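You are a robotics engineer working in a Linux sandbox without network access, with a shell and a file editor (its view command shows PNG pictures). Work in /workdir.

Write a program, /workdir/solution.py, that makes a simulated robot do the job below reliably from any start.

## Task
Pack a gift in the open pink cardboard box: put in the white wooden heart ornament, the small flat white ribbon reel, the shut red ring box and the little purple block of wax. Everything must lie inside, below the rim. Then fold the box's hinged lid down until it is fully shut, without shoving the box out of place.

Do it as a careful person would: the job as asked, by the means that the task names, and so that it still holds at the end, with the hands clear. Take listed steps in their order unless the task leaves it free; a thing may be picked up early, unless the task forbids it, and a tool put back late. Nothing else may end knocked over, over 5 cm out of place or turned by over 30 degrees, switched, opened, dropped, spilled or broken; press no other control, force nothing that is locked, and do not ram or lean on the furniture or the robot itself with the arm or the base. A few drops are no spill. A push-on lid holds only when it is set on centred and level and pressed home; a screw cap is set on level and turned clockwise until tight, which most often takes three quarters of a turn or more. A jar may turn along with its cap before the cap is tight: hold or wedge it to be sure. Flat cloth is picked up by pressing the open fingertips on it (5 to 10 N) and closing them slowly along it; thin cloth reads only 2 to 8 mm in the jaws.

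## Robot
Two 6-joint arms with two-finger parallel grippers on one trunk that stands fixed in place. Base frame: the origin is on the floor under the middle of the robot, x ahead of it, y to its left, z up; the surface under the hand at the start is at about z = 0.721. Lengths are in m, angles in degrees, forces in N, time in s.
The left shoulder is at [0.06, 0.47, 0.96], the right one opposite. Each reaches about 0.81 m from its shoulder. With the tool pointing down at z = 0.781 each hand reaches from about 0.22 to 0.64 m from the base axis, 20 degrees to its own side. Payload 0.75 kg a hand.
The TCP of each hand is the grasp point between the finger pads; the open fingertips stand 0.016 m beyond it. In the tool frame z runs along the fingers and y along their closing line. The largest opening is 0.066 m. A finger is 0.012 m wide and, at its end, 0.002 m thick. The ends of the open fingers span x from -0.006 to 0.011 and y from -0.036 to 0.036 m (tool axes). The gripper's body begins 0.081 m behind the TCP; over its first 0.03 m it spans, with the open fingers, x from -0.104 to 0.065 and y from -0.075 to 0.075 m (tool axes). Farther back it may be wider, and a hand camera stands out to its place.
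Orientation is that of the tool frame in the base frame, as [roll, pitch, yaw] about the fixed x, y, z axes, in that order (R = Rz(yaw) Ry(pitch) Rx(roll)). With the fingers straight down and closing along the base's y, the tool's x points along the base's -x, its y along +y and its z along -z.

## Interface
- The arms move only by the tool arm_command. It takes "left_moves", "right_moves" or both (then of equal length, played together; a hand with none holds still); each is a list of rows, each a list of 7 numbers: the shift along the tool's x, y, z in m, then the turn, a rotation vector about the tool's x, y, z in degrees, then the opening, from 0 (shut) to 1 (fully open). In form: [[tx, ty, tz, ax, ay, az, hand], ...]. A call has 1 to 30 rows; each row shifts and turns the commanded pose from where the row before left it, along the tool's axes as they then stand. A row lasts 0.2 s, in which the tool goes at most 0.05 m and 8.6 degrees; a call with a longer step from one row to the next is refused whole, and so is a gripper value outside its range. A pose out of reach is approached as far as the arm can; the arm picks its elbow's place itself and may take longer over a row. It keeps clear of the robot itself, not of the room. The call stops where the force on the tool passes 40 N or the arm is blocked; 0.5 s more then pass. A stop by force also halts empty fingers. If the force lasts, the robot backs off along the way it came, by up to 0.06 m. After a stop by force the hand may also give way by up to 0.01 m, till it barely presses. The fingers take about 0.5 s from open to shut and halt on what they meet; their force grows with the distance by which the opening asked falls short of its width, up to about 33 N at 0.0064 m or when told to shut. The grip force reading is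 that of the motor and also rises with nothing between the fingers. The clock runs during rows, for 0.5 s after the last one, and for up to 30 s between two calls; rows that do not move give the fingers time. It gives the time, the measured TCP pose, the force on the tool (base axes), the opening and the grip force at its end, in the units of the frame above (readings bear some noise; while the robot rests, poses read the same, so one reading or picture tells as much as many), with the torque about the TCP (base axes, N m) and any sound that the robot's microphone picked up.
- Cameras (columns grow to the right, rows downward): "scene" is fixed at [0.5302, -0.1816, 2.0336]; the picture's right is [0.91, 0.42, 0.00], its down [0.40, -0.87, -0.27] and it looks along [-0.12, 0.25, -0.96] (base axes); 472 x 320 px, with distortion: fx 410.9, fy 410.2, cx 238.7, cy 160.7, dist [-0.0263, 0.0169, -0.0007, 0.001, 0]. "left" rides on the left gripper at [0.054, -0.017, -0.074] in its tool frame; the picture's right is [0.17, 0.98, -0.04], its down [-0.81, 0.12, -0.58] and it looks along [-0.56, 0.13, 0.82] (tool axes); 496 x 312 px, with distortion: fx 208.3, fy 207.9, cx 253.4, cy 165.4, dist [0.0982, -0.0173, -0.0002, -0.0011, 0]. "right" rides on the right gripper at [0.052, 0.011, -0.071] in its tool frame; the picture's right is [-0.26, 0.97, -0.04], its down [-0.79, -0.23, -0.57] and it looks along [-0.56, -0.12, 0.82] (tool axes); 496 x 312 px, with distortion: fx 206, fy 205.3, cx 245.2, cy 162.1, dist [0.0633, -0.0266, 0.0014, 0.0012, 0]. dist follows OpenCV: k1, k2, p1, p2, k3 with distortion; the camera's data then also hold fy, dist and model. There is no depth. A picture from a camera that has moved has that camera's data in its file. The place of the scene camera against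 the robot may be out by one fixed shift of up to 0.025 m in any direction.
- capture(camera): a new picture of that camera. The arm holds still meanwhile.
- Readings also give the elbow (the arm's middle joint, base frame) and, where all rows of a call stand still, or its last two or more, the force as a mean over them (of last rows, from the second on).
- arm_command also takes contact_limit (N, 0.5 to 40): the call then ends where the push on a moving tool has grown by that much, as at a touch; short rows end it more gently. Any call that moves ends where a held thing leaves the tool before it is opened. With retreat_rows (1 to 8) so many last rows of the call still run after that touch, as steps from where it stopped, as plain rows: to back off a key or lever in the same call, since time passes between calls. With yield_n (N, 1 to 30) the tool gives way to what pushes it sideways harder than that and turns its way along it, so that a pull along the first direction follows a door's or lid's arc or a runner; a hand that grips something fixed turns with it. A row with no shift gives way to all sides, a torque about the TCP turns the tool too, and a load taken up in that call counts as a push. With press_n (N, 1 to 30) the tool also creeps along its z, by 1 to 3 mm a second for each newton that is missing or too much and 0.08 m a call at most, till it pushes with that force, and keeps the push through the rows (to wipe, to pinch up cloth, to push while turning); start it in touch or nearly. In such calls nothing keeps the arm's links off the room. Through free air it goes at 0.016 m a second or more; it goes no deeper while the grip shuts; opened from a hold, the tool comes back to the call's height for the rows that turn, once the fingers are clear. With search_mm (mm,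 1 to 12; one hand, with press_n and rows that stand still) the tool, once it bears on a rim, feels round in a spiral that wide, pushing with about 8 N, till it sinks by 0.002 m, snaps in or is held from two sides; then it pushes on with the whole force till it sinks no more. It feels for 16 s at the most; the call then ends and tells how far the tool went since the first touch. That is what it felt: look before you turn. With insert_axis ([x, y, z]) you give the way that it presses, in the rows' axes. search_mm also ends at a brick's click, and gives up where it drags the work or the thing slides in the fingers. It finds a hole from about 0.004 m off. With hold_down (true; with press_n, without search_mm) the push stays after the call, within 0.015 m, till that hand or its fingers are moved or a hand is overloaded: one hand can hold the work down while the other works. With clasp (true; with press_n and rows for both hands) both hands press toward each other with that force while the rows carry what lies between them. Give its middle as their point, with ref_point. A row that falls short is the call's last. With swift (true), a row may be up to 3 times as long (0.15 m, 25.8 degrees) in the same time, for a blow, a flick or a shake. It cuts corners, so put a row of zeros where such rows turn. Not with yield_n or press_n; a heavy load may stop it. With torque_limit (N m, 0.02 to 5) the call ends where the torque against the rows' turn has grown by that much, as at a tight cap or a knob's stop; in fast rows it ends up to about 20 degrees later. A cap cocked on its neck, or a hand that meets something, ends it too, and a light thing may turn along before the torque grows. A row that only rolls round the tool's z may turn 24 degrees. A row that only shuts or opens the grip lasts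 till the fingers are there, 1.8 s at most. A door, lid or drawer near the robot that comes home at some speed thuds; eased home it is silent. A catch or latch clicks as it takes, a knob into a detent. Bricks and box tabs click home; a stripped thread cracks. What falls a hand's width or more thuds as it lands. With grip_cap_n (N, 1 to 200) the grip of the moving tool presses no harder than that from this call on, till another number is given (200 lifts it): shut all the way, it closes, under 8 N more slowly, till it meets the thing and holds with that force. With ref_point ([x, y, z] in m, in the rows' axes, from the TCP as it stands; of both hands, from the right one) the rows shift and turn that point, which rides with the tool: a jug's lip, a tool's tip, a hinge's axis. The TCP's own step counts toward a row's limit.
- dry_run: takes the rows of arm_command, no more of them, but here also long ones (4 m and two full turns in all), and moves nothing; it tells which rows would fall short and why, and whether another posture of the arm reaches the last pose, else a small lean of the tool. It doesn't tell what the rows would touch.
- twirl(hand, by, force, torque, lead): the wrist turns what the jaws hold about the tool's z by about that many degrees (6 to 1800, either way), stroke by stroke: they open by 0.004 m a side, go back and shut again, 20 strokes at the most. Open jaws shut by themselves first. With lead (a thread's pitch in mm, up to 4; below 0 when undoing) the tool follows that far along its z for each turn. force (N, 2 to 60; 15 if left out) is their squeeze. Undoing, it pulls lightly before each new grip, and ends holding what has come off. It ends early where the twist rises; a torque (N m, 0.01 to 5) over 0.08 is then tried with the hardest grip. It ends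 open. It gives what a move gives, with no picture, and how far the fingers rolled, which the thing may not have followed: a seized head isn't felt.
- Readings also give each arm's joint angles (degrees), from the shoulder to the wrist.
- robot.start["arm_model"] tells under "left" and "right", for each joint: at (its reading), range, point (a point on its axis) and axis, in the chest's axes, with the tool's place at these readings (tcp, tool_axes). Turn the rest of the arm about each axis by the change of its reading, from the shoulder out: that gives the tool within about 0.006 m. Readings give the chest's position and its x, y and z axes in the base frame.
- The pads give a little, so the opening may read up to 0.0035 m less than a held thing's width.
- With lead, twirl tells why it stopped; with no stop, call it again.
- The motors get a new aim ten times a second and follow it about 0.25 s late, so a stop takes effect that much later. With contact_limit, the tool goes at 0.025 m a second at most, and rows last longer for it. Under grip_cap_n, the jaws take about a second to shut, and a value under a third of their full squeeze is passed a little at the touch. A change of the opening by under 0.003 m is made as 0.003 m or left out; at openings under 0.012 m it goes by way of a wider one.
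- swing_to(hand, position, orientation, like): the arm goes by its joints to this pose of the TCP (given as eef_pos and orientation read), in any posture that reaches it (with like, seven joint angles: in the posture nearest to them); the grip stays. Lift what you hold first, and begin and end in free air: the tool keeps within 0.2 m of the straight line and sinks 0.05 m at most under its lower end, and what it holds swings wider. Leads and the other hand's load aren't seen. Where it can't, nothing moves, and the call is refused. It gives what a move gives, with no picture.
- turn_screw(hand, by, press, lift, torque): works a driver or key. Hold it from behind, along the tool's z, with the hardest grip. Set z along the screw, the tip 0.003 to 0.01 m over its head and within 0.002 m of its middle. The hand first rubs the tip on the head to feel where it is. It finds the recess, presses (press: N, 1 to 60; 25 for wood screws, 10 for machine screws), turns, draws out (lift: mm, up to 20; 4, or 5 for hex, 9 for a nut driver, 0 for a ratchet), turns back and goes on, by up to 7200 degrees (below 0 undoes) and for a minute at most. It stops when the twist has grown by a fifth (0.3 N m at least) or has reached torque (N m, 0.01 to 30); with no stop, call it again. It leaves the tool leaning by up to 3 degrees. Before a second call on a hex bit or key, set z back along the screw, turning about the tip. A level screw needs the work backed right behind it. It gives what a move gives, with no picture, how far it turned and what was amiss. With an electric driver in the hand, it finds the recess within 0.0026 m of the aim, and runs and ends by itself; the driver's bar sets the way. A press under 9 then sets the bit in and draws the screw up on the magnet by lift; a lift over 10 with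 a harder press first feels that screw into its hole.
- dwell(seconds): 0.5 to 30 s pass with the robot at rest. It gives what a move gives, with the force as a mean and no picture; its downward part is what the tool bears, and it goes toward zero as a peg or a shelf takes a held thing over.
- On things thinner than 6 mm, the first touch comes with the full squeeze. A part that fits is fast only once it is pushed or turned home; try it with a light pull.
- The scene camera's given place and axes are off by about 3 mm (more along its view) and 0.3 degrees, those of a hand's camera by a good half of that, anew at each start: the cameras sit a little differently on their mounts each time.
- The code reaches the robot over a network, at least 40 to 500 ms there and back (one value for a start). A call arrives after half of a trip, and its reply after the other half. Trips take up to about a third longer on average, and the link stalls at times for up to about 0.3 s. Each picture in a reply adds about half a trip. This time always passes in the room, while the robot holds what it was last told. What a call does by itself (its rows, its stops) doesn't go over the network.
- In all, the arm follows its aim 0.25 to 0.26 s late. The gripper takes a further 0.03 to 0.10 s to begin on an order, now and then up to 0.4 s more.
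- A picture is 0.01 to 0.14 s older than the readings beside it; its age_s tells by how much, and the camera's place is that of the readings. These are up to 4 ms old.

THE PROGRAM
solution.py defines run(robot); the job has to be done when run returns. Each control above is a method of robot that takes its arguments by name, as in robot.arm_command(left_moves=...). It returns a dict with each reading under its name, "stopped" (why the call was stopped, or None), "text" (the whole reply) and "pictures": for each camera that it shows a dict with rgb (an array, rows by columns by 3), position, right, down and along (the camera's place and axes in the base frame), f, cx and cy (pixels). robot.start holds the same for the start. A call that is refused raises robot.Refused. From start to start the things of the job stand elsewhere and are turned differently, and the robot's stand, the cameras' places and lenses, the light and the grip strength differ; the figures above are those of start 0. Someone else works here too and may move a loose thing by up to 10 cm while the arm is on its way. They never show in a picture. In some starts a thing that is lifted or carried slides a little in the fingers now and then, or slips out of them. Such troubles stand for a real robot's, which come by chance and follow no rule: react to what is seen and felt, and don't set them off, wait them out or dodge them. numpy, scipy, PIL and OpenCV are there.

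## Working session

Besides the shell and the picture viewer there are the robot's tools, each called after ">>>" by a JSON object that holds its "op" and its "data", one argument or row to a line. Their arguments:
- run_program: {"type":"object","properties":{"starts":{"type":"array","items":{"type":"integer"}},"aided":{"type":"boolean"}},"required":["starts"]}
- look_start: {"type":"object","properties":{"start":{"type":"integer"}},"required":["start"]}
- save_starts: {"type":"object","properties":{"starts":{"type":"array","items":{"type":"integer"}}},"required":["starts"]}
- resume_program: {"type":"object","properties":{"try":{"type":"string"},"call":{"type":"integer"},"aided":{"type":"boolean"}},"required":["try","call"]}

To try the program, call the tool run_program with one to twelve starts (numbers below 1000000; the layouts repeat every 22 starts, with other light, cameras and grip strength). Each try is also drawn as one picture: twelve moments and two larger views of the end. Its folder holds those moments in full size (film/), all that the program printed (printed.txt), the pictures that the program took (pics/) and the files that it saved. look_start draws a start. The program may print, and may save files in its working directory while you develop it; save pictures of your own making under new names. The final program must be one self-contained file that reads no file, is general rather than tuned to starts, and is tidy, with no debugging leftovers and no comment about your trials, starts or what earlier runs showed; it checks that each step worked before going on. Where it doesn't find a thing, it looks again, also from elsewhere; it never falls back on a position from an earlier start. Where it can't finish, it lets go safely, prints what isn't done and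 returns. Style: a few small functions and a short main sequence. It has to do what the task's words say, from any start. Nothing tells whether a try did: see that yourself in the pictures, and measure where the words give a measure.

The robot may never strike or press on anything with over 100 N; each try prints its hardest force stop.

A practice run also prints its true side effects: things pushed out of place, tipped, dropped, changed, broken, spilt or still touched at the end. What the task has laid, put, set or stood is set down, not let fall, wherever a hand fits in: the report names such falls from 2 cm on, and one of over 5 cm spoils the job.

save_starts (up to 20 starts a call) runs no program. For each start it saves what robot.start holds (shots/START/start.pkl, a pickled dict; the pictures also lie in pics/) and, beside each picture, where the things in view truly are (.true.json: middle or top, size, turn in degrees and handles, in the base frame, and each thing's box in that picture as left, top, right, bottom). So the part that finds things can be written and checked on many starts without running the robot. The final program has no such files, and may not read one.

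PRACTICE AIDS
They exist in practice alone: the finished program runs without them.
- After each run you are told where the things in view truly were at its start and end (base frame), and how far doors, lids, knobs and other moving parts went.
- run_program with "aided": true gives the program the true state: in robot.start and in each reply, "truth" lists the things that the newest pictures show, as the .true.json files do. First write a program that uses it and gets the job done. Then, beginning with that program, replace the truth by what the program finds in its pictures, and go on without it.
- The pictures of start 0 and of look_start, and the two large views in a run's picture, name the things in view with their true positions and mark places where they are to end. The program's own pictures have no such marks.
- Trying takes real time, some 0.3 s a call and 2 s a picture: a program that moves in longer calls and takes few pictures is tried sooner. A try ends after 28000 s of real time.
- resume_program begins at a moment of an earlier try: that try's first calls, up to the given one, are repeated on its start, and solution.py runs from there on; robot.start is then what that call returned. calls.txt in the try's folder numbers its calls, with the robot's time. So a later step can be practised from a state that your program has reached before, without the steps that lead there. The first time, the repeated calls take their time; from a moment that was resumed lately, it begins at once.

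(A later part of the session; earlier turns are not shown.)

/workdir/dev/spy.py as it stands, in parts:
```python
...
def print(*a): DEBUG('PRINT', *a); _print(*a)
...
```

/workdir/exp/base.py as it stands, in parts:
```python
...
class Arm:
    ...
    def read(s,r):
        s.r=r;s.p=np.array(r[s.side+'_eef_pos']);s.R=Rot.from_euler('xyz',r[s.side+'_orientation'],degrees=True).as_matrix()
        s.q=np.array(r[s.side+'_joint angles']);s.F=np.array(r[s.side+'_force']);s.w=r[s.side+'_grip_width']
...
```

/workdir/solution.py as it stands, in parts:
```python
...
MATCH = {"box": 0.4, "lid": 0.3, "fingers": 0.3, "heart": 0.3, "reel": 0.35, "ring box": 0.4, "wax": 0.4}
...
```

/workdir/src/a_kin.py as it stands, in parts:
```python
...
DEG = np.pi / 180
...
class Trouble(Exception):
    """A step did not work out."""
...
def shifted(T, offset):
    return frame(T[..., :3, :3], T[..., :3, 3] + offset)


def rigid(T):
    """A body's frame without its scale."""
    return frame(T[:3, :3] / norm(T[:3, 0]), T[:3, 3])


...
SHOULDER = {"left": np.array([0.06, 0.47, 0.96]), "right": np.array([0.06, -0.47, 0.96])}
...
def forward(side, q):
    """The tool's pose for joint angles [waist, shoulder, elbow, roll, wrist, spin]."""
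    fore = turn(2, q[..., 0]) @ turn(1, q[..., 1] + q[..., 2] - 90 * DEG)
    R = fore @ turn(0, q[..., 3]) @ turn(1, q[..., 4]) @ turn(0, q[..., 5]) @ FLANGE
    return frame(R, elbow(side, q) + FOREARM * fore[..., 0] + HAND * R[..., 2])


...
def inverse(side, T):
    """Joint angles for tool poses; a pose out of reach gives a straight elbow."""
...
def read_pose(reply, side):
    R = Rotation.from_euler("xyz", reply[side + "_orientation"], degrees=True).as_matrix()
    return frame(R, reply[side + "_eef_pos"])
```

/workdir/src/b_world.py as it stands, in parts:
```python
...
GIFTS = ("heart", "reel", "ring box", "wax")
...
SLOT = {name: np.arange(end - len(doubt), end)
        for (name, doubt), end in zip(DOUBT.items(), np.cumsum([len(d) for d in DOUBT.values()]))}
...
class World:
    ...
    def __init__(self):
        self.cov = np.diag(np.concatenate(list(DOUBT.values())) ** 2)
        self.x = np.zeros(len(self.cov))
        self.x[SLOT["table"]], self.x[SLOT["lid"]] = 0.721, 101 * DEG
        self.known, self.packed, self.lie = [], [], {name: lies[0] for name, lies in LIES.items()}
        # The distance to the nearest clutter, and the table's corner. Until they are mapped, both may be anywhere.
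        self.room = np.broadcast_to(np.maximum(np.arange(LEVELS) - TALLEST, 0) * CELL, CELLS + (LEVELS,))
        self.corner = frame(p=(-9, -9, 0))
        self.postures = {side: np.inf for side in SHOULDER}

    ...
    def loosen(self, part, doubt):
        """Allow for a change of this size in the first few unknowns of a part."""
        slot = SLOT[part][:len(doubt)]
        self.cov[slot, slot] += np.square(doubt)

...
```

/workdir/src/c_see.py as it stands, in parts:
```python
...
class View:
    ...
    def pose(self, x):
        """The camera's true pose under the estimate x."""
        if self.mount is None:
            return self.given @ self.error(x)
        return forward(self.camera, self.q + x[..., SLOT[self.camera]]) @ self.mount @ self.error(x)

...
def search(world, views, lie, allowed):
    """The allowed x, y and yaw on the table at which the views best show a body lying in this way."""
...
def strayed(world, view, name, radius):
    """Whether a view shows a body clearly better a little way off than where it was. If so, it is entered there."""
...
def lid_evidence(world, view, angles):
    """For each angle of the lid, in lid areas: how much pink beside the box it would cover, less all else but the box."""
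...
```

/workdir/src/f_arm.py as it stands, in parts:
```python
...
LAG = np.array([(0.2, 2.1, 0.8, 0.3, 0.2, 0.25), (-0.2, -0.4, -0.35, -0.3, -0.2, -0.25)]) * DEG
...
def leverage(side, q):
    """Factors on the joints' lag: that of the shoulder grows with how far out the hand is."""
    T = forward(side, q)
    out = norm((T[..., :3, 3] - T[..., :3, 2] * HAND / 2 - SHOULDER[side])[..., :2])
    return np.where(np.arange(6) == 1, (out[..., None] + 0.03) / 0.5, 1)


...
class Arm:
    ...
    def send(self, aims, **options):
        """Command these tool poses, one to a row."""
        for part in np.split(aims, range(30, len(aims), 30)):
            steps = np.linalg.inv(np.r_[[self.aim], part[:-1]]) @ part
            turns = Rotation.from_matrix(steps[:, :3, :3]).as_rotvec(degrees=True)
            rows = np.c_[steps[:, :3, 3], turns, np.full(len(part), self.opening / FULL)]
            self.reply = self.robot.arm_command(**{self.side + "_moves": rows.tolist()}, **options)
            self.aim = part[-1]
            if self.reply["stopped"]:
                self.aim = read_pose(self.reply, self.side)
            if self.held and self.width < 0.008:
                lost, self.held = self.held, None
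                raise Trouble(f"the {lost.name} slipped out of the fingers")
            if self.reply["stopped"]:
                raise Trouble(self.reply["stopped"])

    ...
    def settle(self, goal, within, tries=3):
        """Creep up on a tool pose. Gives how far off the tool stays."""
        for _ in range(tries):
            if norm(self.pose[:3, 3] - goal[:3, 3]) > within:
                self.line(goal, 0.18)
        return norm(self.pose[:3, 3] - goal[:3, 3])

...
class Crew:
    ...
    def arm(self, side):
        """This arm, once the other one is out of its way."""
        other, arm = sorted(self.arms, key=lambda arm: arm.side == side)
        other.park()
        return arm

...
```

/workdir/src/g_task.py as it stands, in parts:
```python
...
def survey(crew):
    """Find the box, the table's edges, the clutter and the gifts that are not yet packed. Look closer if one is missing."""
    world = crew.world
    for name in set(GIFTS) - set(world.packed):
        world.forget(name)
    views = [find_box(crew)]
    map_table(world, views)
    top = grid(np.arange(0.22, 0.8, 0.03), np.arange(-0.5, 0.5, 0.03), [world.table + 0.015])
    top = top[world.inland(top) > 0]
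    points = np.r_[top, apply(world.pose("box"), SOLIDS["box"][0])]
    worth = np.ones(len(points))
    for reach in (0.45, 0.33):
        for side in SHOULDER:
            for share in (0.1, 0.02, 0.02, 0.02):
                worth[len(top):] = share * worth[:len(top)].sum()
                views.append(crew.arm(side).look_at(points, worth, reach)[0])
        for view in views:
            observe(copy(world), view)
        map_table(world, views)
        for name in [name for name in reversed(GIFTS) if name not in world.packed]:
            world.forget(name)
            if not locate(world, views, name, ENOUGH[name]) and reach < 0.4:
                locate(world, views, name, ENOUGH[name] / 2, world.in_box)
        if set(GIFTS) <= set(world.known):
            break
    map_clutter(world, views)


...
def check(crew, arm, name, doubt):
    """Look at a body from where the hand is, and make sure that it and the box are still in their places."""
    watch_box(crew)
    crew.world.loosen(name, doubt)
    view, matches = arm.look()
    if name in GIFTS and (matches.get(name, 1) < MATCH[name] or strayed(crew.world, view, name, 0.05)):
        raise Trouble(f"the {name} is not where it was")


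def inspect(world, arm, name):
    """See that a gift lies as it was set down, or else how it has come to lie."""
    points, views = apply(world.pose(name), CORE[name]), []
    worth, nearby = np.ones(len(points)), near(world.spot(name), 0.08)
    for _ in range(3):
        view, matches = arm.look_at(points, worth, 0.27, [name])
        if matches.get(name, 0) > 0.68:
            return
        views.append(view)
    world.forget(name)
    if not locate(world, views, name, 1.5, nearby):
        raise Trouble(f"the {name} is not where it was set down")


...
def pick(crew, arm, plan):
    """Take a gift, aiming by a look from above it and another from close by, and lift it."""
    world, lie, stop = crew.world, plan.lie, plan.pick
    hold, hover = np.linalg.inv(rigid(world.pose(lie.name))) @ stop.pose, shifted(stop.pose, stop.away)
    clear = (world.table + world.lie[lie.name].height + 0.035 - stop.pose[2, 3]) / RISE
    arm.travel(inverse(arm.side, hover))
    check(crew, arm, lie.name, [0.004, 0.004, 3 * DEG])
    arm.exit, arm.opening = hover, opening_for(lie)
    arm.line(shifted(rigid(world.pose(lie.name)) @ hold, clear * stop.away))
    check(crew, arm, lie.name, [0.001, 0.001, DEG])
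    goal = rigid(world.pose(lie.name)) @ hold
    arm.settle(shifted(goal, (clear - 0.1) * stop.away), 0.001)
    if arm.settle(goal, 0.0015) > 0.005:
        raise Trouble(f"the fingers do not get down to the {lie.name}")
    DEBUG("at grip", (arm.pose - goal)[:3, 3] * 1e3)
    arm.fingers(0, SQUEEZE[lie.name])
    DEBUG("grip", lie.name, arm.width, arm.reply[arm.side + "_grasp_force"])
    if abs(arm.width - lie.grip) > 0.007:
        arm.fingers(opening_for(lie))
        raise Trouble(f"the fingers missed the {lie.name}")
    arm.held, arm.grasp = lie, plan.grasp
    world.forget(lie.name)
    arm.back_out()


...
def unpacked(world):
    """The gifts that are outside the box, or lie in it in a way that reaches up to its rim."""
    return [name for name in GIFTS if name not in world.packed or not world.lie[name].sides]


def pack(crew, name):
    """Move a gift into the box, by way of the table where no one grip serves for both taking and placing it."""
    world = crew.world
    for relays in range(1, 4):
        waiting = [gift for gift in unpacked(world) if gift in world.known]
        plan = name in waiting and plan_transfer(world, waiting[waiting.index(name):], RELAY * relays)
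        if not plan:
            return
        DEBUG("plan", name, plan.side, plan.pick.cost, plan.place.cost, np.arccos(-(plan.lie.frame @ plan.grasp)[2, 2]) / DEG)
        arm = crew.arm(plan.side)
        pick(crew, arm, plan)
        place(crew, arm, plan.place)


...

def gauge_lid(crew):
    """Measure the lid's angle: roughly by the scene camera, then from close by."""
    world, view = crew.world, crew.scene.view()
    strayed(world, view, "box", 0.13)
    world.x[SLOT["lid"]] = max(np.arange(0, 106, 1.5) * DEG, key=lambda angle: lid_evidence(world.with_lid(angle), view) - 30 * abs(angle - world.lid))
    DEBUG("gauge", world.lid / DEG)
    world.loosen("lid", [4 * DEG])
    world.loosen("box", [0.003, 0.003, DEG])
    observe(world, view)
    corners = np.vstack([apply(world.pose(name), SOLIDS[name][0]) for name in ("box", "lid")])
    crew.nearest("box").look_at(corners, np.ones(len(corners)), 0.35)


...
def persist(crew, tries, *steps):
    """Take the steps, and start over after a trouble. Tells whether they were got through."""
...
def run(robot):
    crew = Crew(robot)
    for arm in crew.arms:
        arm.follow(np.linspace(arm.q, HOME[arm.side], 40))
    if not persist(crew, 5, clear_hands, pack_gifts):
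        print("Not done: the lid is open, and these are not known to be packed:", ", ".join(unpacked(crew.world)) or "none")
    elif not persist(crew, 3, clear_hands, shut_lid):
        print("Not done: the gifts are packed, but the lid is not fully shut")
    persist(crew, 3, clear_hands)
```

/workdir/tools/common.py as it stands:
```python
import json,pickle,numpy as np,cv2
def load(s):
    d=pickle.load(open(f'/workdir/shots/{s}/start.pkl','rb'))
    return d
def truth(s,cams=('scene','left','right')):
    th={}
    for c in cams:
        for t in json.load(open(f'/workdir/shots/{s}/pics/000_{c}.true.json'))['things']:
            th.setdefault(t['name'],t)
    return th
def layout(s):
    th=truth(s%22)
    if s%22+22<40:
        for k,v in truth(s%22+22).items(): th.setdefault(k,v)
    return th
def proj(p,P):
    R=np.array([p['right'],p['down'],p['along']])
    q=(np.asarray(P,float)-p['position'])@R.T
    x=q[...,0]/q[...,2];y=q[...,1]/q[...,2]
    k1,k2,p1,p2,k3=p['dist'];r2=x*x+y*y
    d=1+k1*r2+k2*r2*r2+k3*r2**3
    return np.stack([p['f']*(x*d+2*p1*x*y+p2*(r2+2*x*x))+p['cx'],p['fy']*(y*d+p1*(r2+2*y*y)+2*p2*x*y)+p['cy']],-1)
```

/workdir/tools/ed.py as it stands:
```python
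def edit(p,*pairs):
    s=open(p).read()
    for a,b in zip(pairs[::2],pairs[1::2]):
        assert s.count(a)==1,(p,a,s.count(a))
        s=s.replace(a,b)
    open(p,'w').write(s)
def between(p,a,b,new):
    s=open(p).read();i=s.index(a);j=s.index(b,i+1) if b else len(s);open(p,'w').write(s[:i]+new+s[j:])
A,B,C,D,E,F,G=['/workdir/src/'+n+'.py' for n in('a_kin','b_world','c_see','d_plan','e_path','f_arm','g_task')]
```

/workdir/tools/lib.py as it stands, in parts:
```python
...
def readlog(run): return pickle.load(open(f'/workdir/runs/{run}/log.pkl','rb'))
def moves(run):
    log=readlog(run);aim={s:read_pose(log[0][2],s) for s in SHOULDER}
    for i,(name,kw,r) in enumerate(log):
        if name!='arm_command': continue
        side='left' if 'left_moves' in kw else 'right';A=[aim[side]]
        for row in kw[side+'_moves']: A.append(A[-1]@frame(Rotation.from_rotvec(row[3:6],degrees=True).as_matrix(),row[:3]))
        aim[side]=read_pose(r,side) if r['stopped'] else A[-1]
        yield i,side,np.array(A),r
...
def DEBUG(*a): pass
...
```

```bash
cd /workdir && export OMP_NUM_THREADS=1; cat > /tmp/e2.py <<'E'
exec(open('/workdir/tools/ed.py').read())
edit(G,'''    if name in GIFTS and (matches.get(name, 1) < MATCH[name] or strayed(crew.world, view, name, 0.05)):
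''','''    match = matches.get(name, 1)
    if name in GIFTS and (match < MATCH[name] or match < 0.55 and strayed(crew.world, view, name, 0.05)):
''',
'''name, 1.5, nearby)''','''name, 1, nearby)''',
'''ENOUGH[name] / 2, world.in_box''','''ENOUGH[name] / 3, world.in_box''',
'''    goal = rigid(world.pose(lie.name)) @ hold
    arm.settle(shifted(goal, (clear - 0.1) * stop.away), 0.001)
    if arm.settle(goal, 0.0015) > 0.005:
''','''    goal, within = rigid(world.pose(lie.name)) @ hold, 0.001 + lie.level / 15
    arm.settle(shifted(goal, (clear - 0.1) * stop.away), 0.7 * within)
    if arm.settle(goal, within) > within + 0.005:
''',
'''    arm.held, arm.grasp = lie, plan.grasp
''','''    arm.held, arm.grasp = lie, plan.grasp
''',
'''        waiting = [gift for gift in unpacked(world) if gift in world.known]
''','''        waiting = [gift for gift in GIFTS if gift in world.known and gift in {*unpacked(world), *world.fallen}]
        world.fallen -= {name}
''',
'''    """Move a gift into the box, by way of the table where no one grip serves for both taking and placing it."""''',
'''    """Move a gift into the box, by way of the table where no one grip serves for both taking and placing it.
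    One that has fallen into the box is taken up and set down properly."""''',
'persist(crew, 5, clear','persist(crew, 8, clear')
between(G,'def gauge_lid','    world.loosen("lid"','''def gauge_lid(crew):
    """Measure the lid's angle: roughly by the scene camera, then from close by."""
    world, view, angles = crew.world, crew.scene.view(), np.arange(0, 110, 1.5) * DEG
    expected = -0.05 * abs(angles - world.lid)
    for _ in range(2):
        world.x[SLOT["lid"]] = angles[np.argmax(expected + lid_evidence(world, view, angles))]
        if not strayed(world, view, "box", 0.13):
            break
    DEBUG("gauge", world.lid / DEG)
''')
edit(F,'''                lost, self.held = self.held, None
                raise Trouble(f"the {lost.name} slipped''','''                lost, self.held = self.held.name, None
                self.world.fallen |= {lost}
                raise Trouble(f"the {lost} slipped''')
edit(B,'''self.known, self.packed, self.lie = [], [], {name''','''self.known, self.packed, self.fallen = [], [], frozenset()
        self.lie = {name''')
E
python3 /tmp/e2.py && bash tools/build.sh; cat tools/build.sh; cat > tools/brief.py <<'E'
# compact digest of a run's notes
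import sys,re,glob
for pat in sys.argv[1:]:
  for d in sorted(glob.glob(f'/workdir/runs/{pat}*'),key=lambda d:int(d.split('start')[1])):
    try: L=open(d+'/notes.txt').read().split('\n')
    except Exception: print(d,'no notes');continue
    out=[];lid=None;npress=0
    for l in L:
        m=re.match(r'\[(\d+)\] (.*)',l)
        if not m:
            if l.strip(): out.append(l[:200])
            continue
        i,t=m.groups()
        if t.startswith('plan'): p=t.replace('ring box','ring').split();out.append(f'{p[1][:4]}/{p[2][0]}{p[5]}({float(p[3]):.1f},{float(p[4]):.1f})')
        elif t.startswith('PRINT'): out.append(f'\n    [{i}] !!{t[6:110]}')
        elif t.startswith('ROBOT'): out.append(f'<{i} '+t[6:].replace('None ','').replace('heard: ','')[:70]+'>')
        elif t.startswith('stroke'): out.append('S'+t.split()[1][0]+t[t.rindex('['):].replace(' ','_').replace('__','_'))
        elif t.startswith('gauge'): out.append('g'+t.split()[1]);lid=2
        elif t.startswith('see') and lid: lid-=1;out.append('>'+t.split()[-1])
        elif t.startswith('press'): out[-1]+='.'
        elif t.startswith('TRUE') and 'lid' in t and int(i)>1: out.append('T'+re.search(r'lid (-?\d+)',t).group(1))
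        elif t.startswith('cpu'): out.append(f'calls {i}')
    print(d.split('/')[-1],' '.join(out))
E
python3 tools/brief.py 015_start3
```

```text
#!/bin/bash
cd /workdir; cat src/[a-z]_*.py dev/spy.py > solution.py; python3 -c "import solution"; rm -rf __pycache__
015_start3 hear/r30(0.2,0.5) reel/l30(0.1,0.1) 
    [54] !!Trouble: the reel is not where it was reel/l40(0.2,0.2) ring/l10(0.0,0.0) wax/l0(0.0,0.3) g105 >104.8 >104.8 Sr[116.79__7._] T88 T62 T3 g3 >3.2 >3.4 Sl[15.39_0._].. T1..... <204 ['click']>.. g0 >0.1 >0.4 calls 212
```

>>> {"op": "run_program", "data": {
  "starts": [0,1,2,8,11,15],
  "aided": true
}}

```text
start 0: the program ran to its end; ended at 848 s after 270 calls; force stops 0; side effects: ring box was dropped, not set down; ring box was let fall 10 cm into its place; picture: runs/016_start0/film.png
truly, at the start (base frame, m): heart ornament middle [0.322, -0.046, 0.763], turned -33.0 degrees; shoe box middle [0.645, 0.192, 0.769], turned 164.0 degrees; ribbon reel middle [0.294, 0.062, 0.728], turned 72.0 degrees; ring box middle [0.426, 0.257, 0.731], turned 92.0 degrees; wax melt middle [0.308, 0.285, 0.728], turned -173.0 degrees; shoe box lid middle [0.599, 0.032, 0.967], turned to 98.0 degrees (shut 0.0, open 105.0); punch lever middle [0.34, -0.246, 0.919], turned to -0.0 degrees (shut 0.0, open 35.0); punch ram middle [0.339, -0.197, 0.81], slid to -0.0 (shut 0.0, open 0.016)
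truly, at the end (base frame, m): heart ornament middle [0.643, 0.104, 0.767], turned -46.0 degrees; shoe box middle [0.643, 0.193, 0.769], turned 165.0 degrees; ribbon reel middle [0.692, 0.268, 0.732], turned -152.0 degrees; ring box middle [0.406, 0.25, 0.731], turned 93.0 degrees; wax melt middle [0.308, 0.285, 0.728], turned -173.0 degrees; shoe box lid middle [0.598, 0.032, 0.967], turned to 98.0 degrees (shut 0.0, open 105.0); punch lever middle [0.34, -0.246, 0.919], turned to -0.0 degrees (shut 0.0, open 35.0)
truly, parts that move: shoe box lid turns from 0 (shut) to 105 (open) degrees: 98 at the start, 98 to 98 on the way, 98 at the end; punch lever turns from 0 (shut) to 35 (open) degrees: -0 at the start, -0 to -0 on the way, -0 at the end; punch ram slides from 0 (shut) to 16 (open) mm: -0 at the start, -0 to -0 on the way, -0 at the end; ring box lid turns from 0 (shut) to 105 (open) degrees: -0 at the start, -0 to -0 on the way, -0 at the end; label printer lid turns from 0 (shut) to 105 (open) degrees: -0 at the start, -0 to -0 on the way, -0 at the end; counting money box lid turns from 0 (shut) to 105 (open) degrees: -0 at the start, -0 to -0 on the way, -0 at the end; label printer power button slides from 0 (shut) to 3 (open) mm: -0 at the start, -0 to -0 on the way, -0 at the end; label printer print button slides from 0 (shut) to 3 (open) mm: -0 at the start, -0 to -0 on the way, -0 at the end
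Trouble: the heart does not get down to its place
Trouble: the heart does not get down to its place
Trouble: the heart does not get down to its place
Trouble: the heart does not get down to its place
Trouble: the reel is not where it was
Trouble: stopped in row 11 (left hand): the held thing left the tool; the commanded pose is now the measured one
Trouble: the ring box slipped out of the fingers
Trouble: the ring box slipped out of the fingers
Not done: the lid is open, and these are not known to be packed: ring box, wax

start 1: the program ran to its end; ended at 713 s after 278 calls; force stops 0; side effects: none; picture: runs/016_start1/film.png
truly, at the start (base frame, m): heart ornament middle [0.675, -0.159, 0.761], turned -116.0 degrees; shoe box middle [0.651, 0.133, 0.767], turned 152.0 degrees; ribbon reel middle [0.609, -0.132, 0.727], turned 39.0 degrees; ring box middle [0.472, -0.031, 0.73], turned -174.0 degrees; wax melt middle [0.433, 0.155, 0.727], turned -154.0 degrees; shoe box lid middle [0.564, -0.031, 0.962], turned to 105.0 degrees (shut 0.0, open 105.0)
truly, at the end (base frame, m): shoe box middle [0.653, 0.133, 0.767], turned 151.0 degrees; shoe box lid middle [0.657, 0.139, 0.816], turned to -0.0 degrees (shut 0.0, open 105.0)
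truly, parts that move: shoe box lid turns from 0 (shut) to 105 (open) degrees: 105 at the start, -0 to 105 on the way, -0 at the end; ring box lid turns from 0 (shut) to 105 (open) degrees: -0 at the start, -0 to -0 on the way, -0 at the end; counting money box lid turns from 0 (shut) to 105 (open) degrees: -0 at the start, -0 to -0 on the way, -0 at the end; punch lever turns from 0 (shut) to 35 (open) degrees: -0 at the start, -0 to -0 on the way, -0 at the end; punch ram slides from 0 (shut) to 16 (open) mm: -0 at the start, -0 to -0 on the way, -0 at the end; label printer lid turns from 0 (shut) to 105 (open) degrees: -0 at the start, -0 to -0 on the way, -0 at the end; label printer power button slides from 0 (shut) to 3 (open) mm: -0 at the start, -0 to -0 on the way, -0 at the end; label printer print button slides from 0 (shut) to 3 (open) mm: -0 at the start, -0 to -0 on the way, -0 at the end
Trouble: the reel is not where it was

start 2: the program ran to its end; ended at 490 s after 222 calls; force stops 0; side effects: none; picture: runs/016_start2/film.png
truly, at the start (base frame, m): heart ornament middle [0.637, -0.179, 0.767], turned -173.0 degrees; shoe box middle [0.578, 0.15, 0.773], turned 160.0 degrees; ribbon reel middle [0.529, -0.142, 0.732], turned 165.0 degrees; ring box middle [0.461, -0.027, 0.735], turned -93.0 degrees; wax melt middle [0.407, 0.019, 0.732], turned 145.0 degrees; shoe box lid middle [0.516, -0.025, 0.967], turned to 105.0 degrees (shut 0.0, open 105.0)
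truly, at the end (base frame, m): shoe box middle [0.577, 0.15, 0.773], turned 161.0 degrees; shoe box lid middle [0.579, 0.156, 0.822], turned to -0.0 degrees (shut 0.0, open 105.0)
truly, parts that move: shoe box lid turns from 0 (shut) to 105 (open) degrees: 105 at the start, -0 to 105 on the way, -0 at the end; ring box lid turns from 0 (shut) to 105 (open) degrees: -0 at the start, -0 to -0 on the way, -0 at the end; punch lever turns from 0 (shut) to 35 (open) degrees: -0 at the start, -0 to -0 on the way, -0 at the end; punch ram slides from 0 (shut) to 16 (open) mm: -0 at the start, -0 to -0 on the way, -0 at the end; label printer lid turns from 0 (shut) to 105 (open) degrees: -0 at the start, -0 to -0 on the way, -0 at the end; counting money box lid turns from 0 (shut) to 105 (open) degrees: -0 at the start, -0 to -0 on the way, -0 at the end; bobble remover power slides from 0 (shut) to 14 (open) mm: -0 at the start, -0 to -0 on the way, -0 at the end; label printer power button slides from 0 (shut) to 3 (open) mm: -0 at the start, -0 to -0 on the way, -0 at the end

start 8: the program ran to its end; ended at 600 s after 239 calls; force stops 0; side effects: none; picture: runs/016_start8/film.png
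truly, at the start (base frame, m): heart ornament middle [0.432, -0.192, 0.766], turned -16.0 degrees; shoe box middle [0.536, -0.042, 0.773], turned 60.0 degrees; ribbon reel middle [0.356, -0.101, 0.732], turned 167.0 degrees; ring box middle [0.427, 0.174, 0.735], turned -22.0 degrees; wax melt middle [0.313, 0.181, 0.732], turned 85.0 degrees; shoe box lid middle [0.388, 0.042, 0.971], turned to 99.0 degrees (shut 0.0, open 105.0); punch lever middle [0.318, -0.399, 0.923], turned to -0.0 degrees (shut 0.0, open 35.0); punch ram middle [0.318, -0.351, 0.813], slid to -0.0 (shut 0.0, open 0.016); leather punch press middle [0.318, -0.388, 0.786], turned 0.0 degrees; label printer lid middle [0.444, -0.291, 0.795], turned to -0.0 degrees (shut 0.0, open 105.0); leather tab middle [0.407, -0.461, 0.727], turned 0.0 degrees
truly, at the end (base frame, m): shoe box middle [0.538, -0.039, 0.773], turned 61.0 degrees; ribbon reel middle [0.511, -0.014, 0.736], turned 179.0 degrees; ring box middle [0.56, -0.057, 0.739], turned 118.0 degrees; shoe box lid middle [0.544, -0.043, 0.822], turned to -0.0 degrees (shut 0.0, open 105.0); punch lever middle [0.318, -0.399, 0.923], turned to -0.0 degrees (shut 0.0, open 35.0); punch ram middle [0.318, -0.351, 0.813], slid to -0.0 (shut 0.0, open 0.016)
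truly, parts that move: shoe box lid turns from 0 (shut) to 105 (open) degrees: 99 at the start, -0 to 99 on the way, -0 at the end; punch lever turns from 0 (shut) to 35 (open) degrees: -0 at the start, -0 to -0 on the way, -0 at the end; punch ram slides from 0 (shut) to 16 (open) mm: -0 at the start, -0 to -0 on the way, -0 at the end; label printer lid turns from 0 (shut) to 105 (open) degrees: -0 at the start, -0 to -0 on the way, -0 at the end; ring box lid turns from 0 (shut) to 105 (open) degrees: -0 at the start, -0 to -0 on the way, -0 at the end; counting money box lid turns from 0 (shut) to 105 (open) degrees: -0 at the start, -0 to -0 on the way, -0 at the end; bobble remover power slides from 0 (shut) to 14 (open) mm: -0 at the start, -0 to -0 on the way, -0 at the end; label printer power button slides from 0 (shut) to 3 (open) mm: -0 at the start, -0 to -0 on the way, -0 at the end
Trouble: the ring box is not where it was

start 11: the program ran to its end; ended at 708 s after 282 calls; force stops 0; side effects: none; picture: runs/016_start11/film.png
truly, at the start (base frame, m): heart ornament middle [0.639, -0.206, 0.768], turned -41.0 degrees; shoe box middle [0.624, 0.09, 0.774], turned 160.0 degrees; ribbon reel middle [0.413, 0.056, 0.734], turned 47.0 degrees; ring box middle [0.448, -0.078, 0.737], turned 116.0 degrees; wax melt middle [0.577, -0.227, 0.734], turned -178.0 degrees; shoe box lid middle [0.561, -0.077, 0.971], turned to 102.4 degrees (shut 0.0, open 105.0)
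truly, at the end (base frame, m): shoe box middle [0.628, 0.087, 0.774], turned 160.0 degrees; shoe box lid middle [0.63, 0.093, 0.823], turned to -0.0 degrees (shut 0.0, open 105.0)
truly, parts that move: shoe box lid turns from 0 (shut) to 105 (open) degrees: 102.4 at the start, -0 to 102.4 on the way, -0 at the end; ring box lid turns from 0 (shut) to 105 (open) degrees: -0 at the start, -0 to -0 on the way, -0 at the end; punch lever turns from 0 (shut) to 35 (open) degrees: -0 at the start, -0 to -0 on the way, -0 at the end; punch ram slides from 0 (shut) to 16 (open) mm: -0 at the start, -0 to -0 on the way, -0 at the end; label printer lid turns from 0 (shut) to 105 (open) degrees: -0 at the start, -0 to -0 on the way, -0 at the end; counting money box lid turns from 0 (shut) to 105 (open) degrees: -0 at the start, -0 to -0 on the way, -0 at the end; label printer print button slides from 0 (shut) to 3 (open) mm: -0 at the start, -0 to -0 on the way, -0 at the end; left armrest turns from 0 (shut) to 90 (open) degrees: -0 at the start, -0 to -0 on the way, -0 at the end
Trouble: the box has moved

start 15: the program ran to its end; ended at 1234 s after 475 calls; force stops 0; side effects: none; picture: runs/016_start15/film.png
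truly, at the start (base frame, m): heart ornament middle [0.424, -0.272, 0.753], turned -171.0 degrees; shoe box middle [0.61, -0.064, 0.76], turned 18.0 degrees; ribbon reel middle [0.373, -0.183, 0.719], turned -101.0 degrees; ring box middle [0.364, -0.09, 0.722], turned 63.0 degrees; wax melt middle [0.357, 0.058, 0.719], turned -178.0 degrees; shoe box lid middle [0.554, 0.105, 0.956], turned to 102.2 degrees (shut 0.0, open 105.0); punch lever middle [0.349, -0.501, 0.91], turned to -0.0 degrees (shut 0.0, open 35.0)
truly, at the end (base frame, m): heart ornament middle [0.581, -0.025, 0.757], turned 21.0 degrees; shoe box middle [0.611, -0.063, 0.76], turned 18.0 degrees; ribbon reel middle [0.605, -0.11, 0.723], turned 28.0 degrees; ring box middle [0.661, -0.113, 0.726], turned 107.0 degrees; wax melt middle [0.601, -0.108, 0.737], turned -165.0 degrees; shoe box lid middle [0.555, 0.106, 0.956], turned to 102.2 degrees (shut 0.0, open 105.0); punch lever middle [0.349, -0.501, 0.91], turned to -0.0 degrees (shut 0.0, open 35.0); punch ram middle [0.353, -0.453, 0.8], slid to -0.0 (shut 0.0, open 0.016)
truly, parts that move: shoe box lid turns from 0 (shut) to 105 (open) degrees: 102.2 at the start, 102.2 to 102.2 on the way, 102.2 at the end; punch lever turns from 0 (shut) to 35 (open) degrees: -0 at the start, -0 to -0 on the way, -0 at the end; punch ram slides from 0 (shut) to 16 (open) mm: -0 at the start, -0 to -0 on the way, -0 at the end; ring box lid turns from 0 (shut) to 105 (open) degrees: -0 at the start, -0 to -0 on the way, -0 at the end; label printer lid turns from 0 (shut) to 105 (open) degrees: -0 at the start, -0 to -0 on the way, -0 at the end; counting money box lid turns from 0 (shut) to 105 (open) degrees: -0 at the start, -0 to -0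 on the way, -0 at the end; cordless clothes steamer power slides from 0 (shut) to 14 (open) mm: 0 at the start, 0 to 0 on the way, 0 at the end; bobble remover power slides from 0 (shut) to 14 (open) mm: 0 at the start, 0 to 0 on the way, 0 at the end
Trouble: the wax is not where it was set down
Trouble: not packed: wax
Trouble: not packed: wax
Trouble: not packed: wax
Trouble: not packed: wax
Trouble: not packed: wax
Trouble: not packed: wax
Trouble: not packed: wax
Not done: the lid is open, and these are not known to be packed: wax
```

```bash
cd /workdir && export OMP_NUM_THREADS=1; python3 tools/brief.py 016_ | cut -c1-420; grep -v -e route -e 'see r' -e 'strayed? box' runs/016_start0/notes.txt | cut -c1-130 | sed -n '/plan heart/,/plan reel/p'
```

```text
016_start0 hear/l30(0.1,0.1) 
    [62] !!Trouble: the heart does not get down to its place 
    [73] !!Trouble: the heart does not get down to its place 
    [84] !!Trouble: the heart does not get down to its place 
    [95] !!Trouble: the heart does not get down to its place hear/l30(0.1,0.1) reel/l30(0.1,0.2) 
    [167] !!Trouble: the reel is not where it was reel/l30(0.1,0.2) ring/l30(0.1,0.1) <231 stopped in row 11 (left hand): the held thing left the tool; the comma> 
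    [231] !!Trouble: stopped in row 11 (left hand): the held thing left the tool; the commanded pose is now the meas 
    [232] !!Trouble: the ring box slipped out of the fingers ring/l30(0.2,0.1) <267 stopped in row 7 (left hand): the held thing left the tool; the comman> 
    [267] !!Trouble: the ring box slipped out of the fingers 
    [267] !!Not done: the lid is open, and these are not known to be packed: ring box, wax calls 270
016_start1 hear/r48(0.4,0.3) hear/l30(0.1,0.2) reel/r20(0.1,0.1) 
    [73] !!Trouble: the reel is not where it was reel/r40(0.5,0.2) reel/l40(0.2,0.9) ring/r30(0.1,0.1) ring/l40(0.2,0.4) wax/l20(0.1,1.1) g105 >105.1 >104.9 Sl[116.94__7._] T90 T61 T11 T3 g3 >3.7 >3.5 Sl[15.47_0._]........ T1. <270 ['click']>.. g0 >-0.3 >-0.6 calls 278
016_start2 hear/r30(0.1,0.1) hear/l10(0.0,0.0) reel/r20(0.0,0.1) reel/l10(0.0,0.1) ring/l40(0.2,0.2) wax/l10(0.3,0.2) g105 >105.0 >104.9 Sr[116.91__7._] T89 T62 T7 T3 g3 >3.8 >3.4 Sl[15.37_0._].. T1.. <214 ['click']>.. g0 >-0.6 >-0.5 calls 222
016_start8 hear/r40(0.4,0.1) reel/r20(0.1,0.1) ring/l20(0.1,0.1) ring/r40(0.1,0.2) 
    [102] !!Trouble: the ring box is not where it was ring/r20(0.1,0.3) wax/r48(0.4,0.2) g100 >100.4 >99.7 Sr[111.72__7._] T85 T59 T3 g3 >3.8 >3.9 Sr[15.86_0._].......... T1. <231 ['click']>.. g0 >-0.1 >-0.9 calls 239
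016_start11 hear/r20(0.4,0.3) hear/l30(0.1,0.2) reel/l20(0.1,0.7) ring/l40(1.0,0.4) 
    [109] !!Trouble: the box has moved ring/l40(0.1,0.4) wax/r10(0.0,0.0) wax/l20(0.1,0.4) g104 >102.5 >102.6 Sr[114.61__7._] T87 T60 T3 g3 >4.0 >4.7 Sl[16.69_0._]... T1.. <274 ['click']>.. g0 >0.2 >0.2 calls 282
016_start15 hear/r30(0.6,0.3) reel/r20(0.0,0.7) ring/r40(0.2,0.6) wax/r20(0.1,0.6) 
    [126] !!Trouble: the wax is not where it was set down 
    [170] !!Trouble: not packed: wax 
    [218] !!Trouble: not packed: wax 
    [273] !!Trouble: not packed: wax 
    [325] !!Trouble: not packed: wax 
    [373] !!Trouble: not packed: wax 
    [424] !!Trouble: not packed: wax 
    [474] !!Trouble: not packed: wax 
    [474] !!Not done: the lid is open, and these are not known to be packed: wax calls 475
[42] plan heart left 0.0961 0.0848 30
[46] see l box:0.69 hear:0.85 fing:0.80 lid 98.7
[49] see l box:0.69 hear:0.65 lid 98.6
[51] at grip [ 0.19 -0.9  -0.69]
[52] grip heart 0.0171 33
[53] TRUE hear 320 -39 850 -32 1
[55] TRUE hear 620 134 858 -48 0
[57] see l box:0.79 lid 98.6
[58] TRUE hear 624 131 846 -47 1
[59] TRUE hear 622 131 846 -48 1
[60] TRUE hear 646 111 767 -48 0
[61] TRUE hear 650 106 769 -47 7
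[62] TRUE hear 650 107 769 -47 5
[62] at place [ 8.54 -5.44 29.86] 0.0171
[62] PRINT Trouble: the heart does not get down to its place
[63] TRUE hear 618 137 906 -48 3
[65] TRUE hear 426 4 879 -14 3
[67] see l box:0.71 lid 98.6
[68] TRUE hear 429 0 864 -14 3
[69] TRUE hear 427 8 853 -14 5
[70] TRUE hear 426 5 850 -14 6
[71] TRUE hear 433 -2 764 -15 4
[72] TRUE hear 438 -5 764 -15 3
[73] TRUE hear 437 -5 763 -16 1
[73] at place [13.53 -4.57 23.43] 0.0171
[73] PRINT Trouble: the heart does not get down to its place
[74] TRUE hear 409 -3 870 -16 3
[76] TRUE hear 419 2 868 -15 3
[78] see l box:0.65 lid 98.6
[79] TRUE hear 415 9 826 -14 6
[80] TRUE hear 424 3 860 -14 2
[81] TRUE hear 415 7 834 -14 5
[82] TRUE hear 428 4 764 -14 3
[83] TRUE hear 433 -1 764 -14 2
[84] TRUE hear 432 -1 763 -14 0
[84] at place [10.43 -1.96 20.09] 0.0171
[84] PRINT Trouble: the heart does not get down to its place
[85] TRUE hear 404 -8 861 -16 3
[87] TRUE hear 406 1 852 -16 1
[89] see l box:0.64 lid 98.6
[90] TRUE hear 419 -3 835 -15 1
[91] TRUE hear 418 3 852 -15 0
[92] TRUE hear 422 2 841 -15 0
[93] TRUE hear 426 3 763 -14 1
[94] TRUE hear 430 -3 763 -14 1
[95] at place [ 9.13 -4.1  20.55] 0.0171
[95] PRINT Trouble: the heart does not get down to its place
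[96] TRUE hear 406 -7 858 -16 1
[98] TRUE hear 410 -4 863 -15 2
[100] see l box:0.67 lid 98.6
[101] TRUE hear 413 10 820 -15 4
[102] TRUE hear 422 -1 860 -14 1
[103] TRUE hear 418 3 851 -15 1
[104] TRUE hear 426 3 763 -14 1
[105] TRUE hear 429 2 765 -14 5
[106] TRUE hear 426 2 763 -14 0
[106] at place [9.27 0.29 8.68] 0.0171
[108] TRUE hear 425 6 763 -14 0
[110] see l box:0.70 lid:0.61 hear:0.66 fing:0.68 lid 98.6
[112] see l box:0.69 lid:0.69 hear:0.69 fing:0.72 lid 98.6
[114] locate box [0.64 0.2  1.29] [4.5]
[114] locate wax [0.3  0.29 0.01] [1.7, 1.4]
[114] locate ring box [0.42 0.26 0.09] [2.9, 2.9]
[114] see s lid:0.31 box:0.75 wax:0.79 ring:0.89 lid 98.6
[116] see l lid:0.71 box:0.71 wax:0.74 ring:0.85 fing:0.79 lid 98.6
[118] see l lid:0.43 box:0.72 fing:0.78 lid 98.6
[120] see l lid:0.66 box:0.74 fing:0.70 lid 98.5
[122] see l lid:0.77 box:0.65 wax:0.74 ring:0.85 fing:0.72 lid 98.5
[131] locate wax [0.3  0.29 0.11] [7.2, 1.3]
[131] locate ring box [0.42 0.26 0.07] [12.7, 8.6]
[131] locate reel [0.29 0.06 0.18] [11.4, 3.4]
[131] locate heart [0.42 0.01 2.91] [10.9, 0.8, 2.8]
[131] plan heart left 0.0781 0.0877 30
[135] see l lid:0.70 box:0.70 hear:0.69 fing:0.63 lid 98.5
[138] see l lid:0.73 box:0.54 hear:0.62 lid 98.5
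[144] at grip [ 4.68 -2.36 -1.93]
[145] grip heart 0.0171 33.1
[146] TRUE hear 414 -1 893 -15 1
[148] TRUE hear 615 124 895 -47 5
[150] see l box:0.78 lid 98.5
[151] TRUE hear 615 121 880 -47 5
[152] TRUE hear 615 121 878 -47 4
[153] TRUE hear 609 126 878 -47 4
[154] TRUE hear 641 104 780 -45 4
[155] TRUE hear 640 105 768 -45 3
[156] TRUE hear 642 105 768 -46 3
[156] at place [ 0.44 -4.49  3.51] 0.0171
[157] TRUE hear 644 103 767 -46 0
[160] see l box:0.76 hear:0.63 fing:0.71 lid 98.5
[162] see l lid:0.76 box:0.75 hear:0.68 fing:0.71 lid 98.5
[164] see l lid:0.77 box:0.77 hear:0.63 fing:0.67 lid 98.5
[164] locate heart [0.64 0.1  2.35] [11.7, 0.2, 3.3]
[164] plan reel left 0.125 0.154 30
```

```bash
cd /workdir && export OMP_NUM_THREADS=1; grep -v -e 'see ' -e 'strayed? box' -e locate runs/016_start0/notes.txt | cut -c1-130 | sed -n '/grip reel/,$p' | grep -v 'route .*e-' | grep -v route
```

```text
[202] grip reel 0.0532 12.4
[203] TRUE ribb 284 64 837 73 2
[205] TRUE ribb 630 233 864 -155 2
[206] TRUE ribb 648 251 850 -151 3
[209] TRUE ribb 650 260 837 -150 3
[210] TRUE ribb 657 260 846 -152 1
[211] TRUE ribb 662 261 849 -151 0
[212] TRUE ribb 688 263 751 -152 0
[213] TRUE ribb 694 266 734 -152 1
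[213] at place [ 1.87 -1.16  0.54] 0.0532
[214] TRUE ribb 694 266 732 -152 0
[215] TRUE box 643 193 769 165 0; ribb 692 268 732 -152 0
[217] plan ring box left 0.145 0.0939 30
[229] at grip [ 2.17 -5.56  1.61]
[230] TRUE ring 428 257 732 92 0
[230] grip ring box 0.0473 19.3
[231] ROBOT stopped in row 11 (left hand): the held thing left the tool; the commanded pose is now the measured one []
[231] TRUE ring 409 249 731 92 0
[231] PRINT Trouble: stopped in row 11 (left hand): the held thing left the tool; the commanded pose is now the measured one
[232] PRINT Trouble: the ring box slipped out of the fingers
[254] plan ring box left 0.152 0.085 30
[265] at grip [-0.99  0.3  -1.29]
[266] grip ring box 0.0473 19.6
[267] ROBOT stopped in row 7 (left hand): the held thing left the tool; the commanded pose is now the measured one []
[267] TRUE ring 406 250 731 93 0
[267] PRINT Trouble: the ring box slipped out of the fingers
[267] PRINT Not done: the lid is open, and these are not known to be packed: ring box, wax
[270] cpu 236
```

```bash
cd /workdir && export OMP_NUM_THREADS=1; cat > /tmp/m1.py <<'E'
exec(open('/workdir/tools/lib.py').read())
run=sys.argv[1];a,b=int(sys.argv[2]),int(sys.argv[3]);st=readlog(run)[0][2]
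E={s:forward(s,inverse(s,read_pose(st,s))-LAG.mean(0)*leverage(s,inverse(s,read_pose(st,s))))@np.linalg.inv(read_pose(st,s)) for s in SHOULDER}
for i,side,A,r in moves(run):
    A=E[side]@A
    if r['stopped']: E[side]=np.eye(4)
    if a<=i<=b and (len(sys.argv)<5 or side==sys.argv[4]):
        P=read_pose(r,side);q=inverse(side,P);qa=inverse(side,A)
        print(i,side[0],len(A)-1,'q',(q/DEG).round(0),'dcmd',((qa[-1]-qa[max(0,len(A)-6)])/DEG).round(1),'lag',((q-qa[-1])/DEG).round(1),np.round(r[side+'_force']),r[side+'_grip_width'])
E
python3 /tmp/m1.py 016_start0 1 62 left; grep -n -i -e level -e 'grip_cap' -e SQUEEZE -e 'GRIP' /tmp/src_v1/*.py | head -20
```

```text
1 l 10 q [  5. -29.  92.   0. 108.  -0.] dcmd [ 25.8 -14.8  15.5  -0.   -5.5  23.4] lag [-0.5  1.5 -0.6  0.1  0.5 -0.6] [ 9. -0. 12.] 0.0661
4 l 22 q [ 16.  -5. 107. -54.  64. -86.] dcmd [ -1.    4.3   2.1  -7.4  -9.7 -12.5] lag [ 0.1 -0.2  0.2  0.6  0.1  0.3] [-0.  2.  6.] 0.0661
6 l 20 q [-49.   6.  81. -19.  63. -63.] dcmd [-14.8   6.5  -5.7   3.   -3.1   0.1] lag [-0.1  0.   0.6  0.3  0.4 -0.3] [-6.  9. -3.] 0.0661
8 l 11 q [-39.  11.  82. -40.  46. -82.] dcmd [  1.9   5.5  -0.7  -9.8 -10.   -9.3] lag [-0.1 -0.1  1.   0.4  0.2  0.4] [-12.  10.  -4.] 0.0661
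10 l 28 q [  5.  -2.  97. -14.  76.  99.] dcmd [ 7.8 -1.5  8.6 -0.8 -3.8 30. ] lag [-0.2  2.  -0.   0.2  0.1 -0.2] [16.  1.  5.] 0.0661
12 l 18 q [  5. -30.  92.  -2. 107.  -1.] dcmd [ -2.   -6.4  -1.9   2.1  10.5 -21.4] lag [ 0.2  1.2  0.8 -0.  -0.4  0.3] [ 2.  3. -7.] 0.0661
24 l 18 q [ -8.  43.  38. -44.  88. -69.] dcmd [ -3.4  19.  -12.8 -11.6  -3.7  -7.1] lag [ 0.2  0.7 -0.3  0.6  0.8 -0.1] [-27.   4.  -6.] 0.0661
26 l 11 q [ -2.  35.  53. -39.  84. -74.] dcmd [ 0.2 10.   3.3 -2.7  0.3  1.4] lag [-0.2  0.3 -0.1  0.5  0.2 -0.2] [3. 0. 6.] 0.0661
28 l 30 q [-9.  5. 86. -3. 79. 97.] dcmd [-0.3 -2.2  7.2  3.8 -1.7 26. ] lag [ 0.1  2.2 -0.2 -0.1  0.2 -0.3] [19. -2.  5.] 0.0661
29 l 1 q [-9.  5. 86. -3. 79. 97.] dcmd [-0. -0.  0.  0. -0. -0.] lag [ 0.1  2.2 -0.2 -0.1  0.2 -0.3] [19. -2.  5.] 0.0661
31 l 14 q [-19.  35.  49.   2.  73. 144.] dcmd [ -1.7  17.3 -14.   -1.1  -7.5  11.7] lag [ 0.2  0.3  0.7 -0.1  0.2 -0.1] [-23.   8.  -6.] 0.0661
33 l 29 q [  6. -31.  92.  -1. 106.  -1.] dcmd [  2.6 -15.2   4.3   6.8  13.1  -9.5] lag [-0.   1.1  0.2 -0.2 -0.5  0.2] [ 9. -0.  9.] 0.0661
44 l 20 q [-69.  31.  80.  23.  45. -51.] dcmd [ -7.3  12.7  -4.9   7.  -14.4  -8.9] lag [ 0.5  0.2  0.7 -0.5  0.2  0.5] [-5. 16.  2.] 0.0661
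47 l 8 q [-70.  38.  82.  28.  37. -58.] dcmd [-0.3  4.5  1.4  3.8 -5.  -4.6] lag [ 0.2  0.5 -0.5 -0.3  0.6  0.5] [ 1. -1.  6.] 0.0409
50 l 6 q [-69.  38.  84.  30.  35. -59.] dcmd [ 0.6  0.8  0.9  0.6 -1.8 -0.6] lag [-0.2  0.3 -0.1  0.3  0.6 -0.1] [ 0. -2.  5.] 0.0409
51 l 10 q [-69.  44.  83.  33.  31. -63.] dcmd [ 0.1  2.  -0.8  1.4 -1.6 -1.7] lag [-0.2  0.5  0.1 -0.3  0.8  0.5] [-6. 14.  6.] 0.0409
52 l 5 q [-69.  44.  83.  33.  30. -64.] dcmd [ 0. -0.  0.  0.  0. -0.] lag [-0.2  0.5  0.1  0.4  0.3 -0.2] [-2.  4.  5.] 0.0171
53 l 13 q [-69.  31.  81.  23.  45. -51.] dcmd [ 0.1 -4.1 -2.4 -3.1  5.9  4.2] lag [-0.2  3.   0.5  0.2 -0.1 -0.6] [  1.  -2. -10.] 0.0168
55 l 26 q [-28.  45.  53. -13.  52.  24.] dcmd [ -4.2  12.5 -13.8  -2.5   1.4   5.8] lag [ 0.   0.3  0.6  0.3  0.2 -0.5] [-24.  13.  -3.] 0.0168
58 l 6 q [-28.  47.  52. -13.  51.  23.] dcmd [ 0.   1.3 -0.2 -0.4 -1.5 -1. ] lag [0.  0.6 0.1 0.5 0.7 0. ] [-18.  10.   1.] 0.0168
59 l 9 q [-28.  47.  53. -14.  51.  24.] dcmd [ 0.  -1.5  0.4 -0.1  0.8  0.5] lag [-0.1  3.5 -0.6  0.5  0.3 -0.7] [ 28. -13.  -2.] 0.0168
60 l 11 q [-28.  59.  45. -15.  45.  25.] dcmd [-0.4  7.3 -5.3 -0.1 -2.   0.1] lag [ 0.2 -0.5  0.  -0.1  0.1  0.1] [-23.  14.  11.] 0.0168
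61 l 9 q [-29.  62.  40. -14.  45.  24.] dcmd [-0.2  2.7 -2.   0.4  0.3 -0.5] lag [ 0.1 -2.5 -1.  -0.4 -0.2 -0.1] [-19.  10.  23.] 0.0168
62 l 11 q [-29.  62.  40. -14.  45.  24.] dcmd [0.4 1.2 0.3 0.1 0.2 0.1] lag [-0.3 -3.1 -1.7 -0.3 -0.4 -0.5] [-21.  12.  26.] 0.0171
/tmp/src_v1/b_world.py:87:CELL, CORNER, CELLS, LEVELS, TALLEST = 0.01, np.array([0.1, -0.75]), (95, 150), 41, 26
/tmp/src_v1/b_world.py:105:        self.room = np.broadcast_to(np.maximum(np.arange(LEVELS) - TALLEST, 0) * CELL, CELLS + (LEVELS,))
/tmp/src_v1/c_see.py:299:def votes(world, views, levels, colour):
/tmp/src_v1/c_see.py:301:    points = grid(*(np.arange(n) * CELL for n in CELLS + (levels,))).reshape(*CELLS, levels, 3) + np.r_[CORNER, world.table]
/tmp/src_v1/c_see.py:339:    world.room = ndimage.distance_transform_edt(np.arange(LEVELS) >= height[..., None]) * CELL
/tmp/src_v1/d_plan.py:10:GRIP = {"heart": 0.019, "reel": 0.056, "ring box": 0.048, "wax": 0.024}
/tmp/src_v1/d_plan.py:18:    return min(FULL, GRIP[name] + 0.022)
/tmp/src_v1/d_plan.py:71:    room = world.room[(*cell(centres), np.clip(np.rint(above / CELL).astype(int), 0, LEVELS - 1))]
/tmp/src_v1/d_plan.py:134:    return hand_spheres(side, min(FULL, GRIP[name] + 0.012), load_points(name, grasp))
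/tmp/src_v1/f_arm.py:5:SQUEEZE = 15
/tmp/src_v1/f_arm.py:66:        return self.reply[self.side + "_grip_width"]
/tmp/src_v1/f_arm.py:113:        self.send(np.tile(self.aim, (5, 1, 1)), grip_cap_n=SQUEEZE)
/tmp/src_v1/g_task.py:70:    DEBUG("at grip", (arm.pose - goal)[:3, 3] * 1e3)
/tmp/src_v1/g_task.py:72:    DEBUG("grip", name, arm.width, arm.reply[arm.side + "_grasp_force"])
/tmp/src_v1/g_task.py:73:    if abs(arm.width - GRIP[name]) > 0.007:
/tmp/src_v1/g_task.py:91:    arm.fingers(min(FULL, GRIP[name] + 0.012))
```

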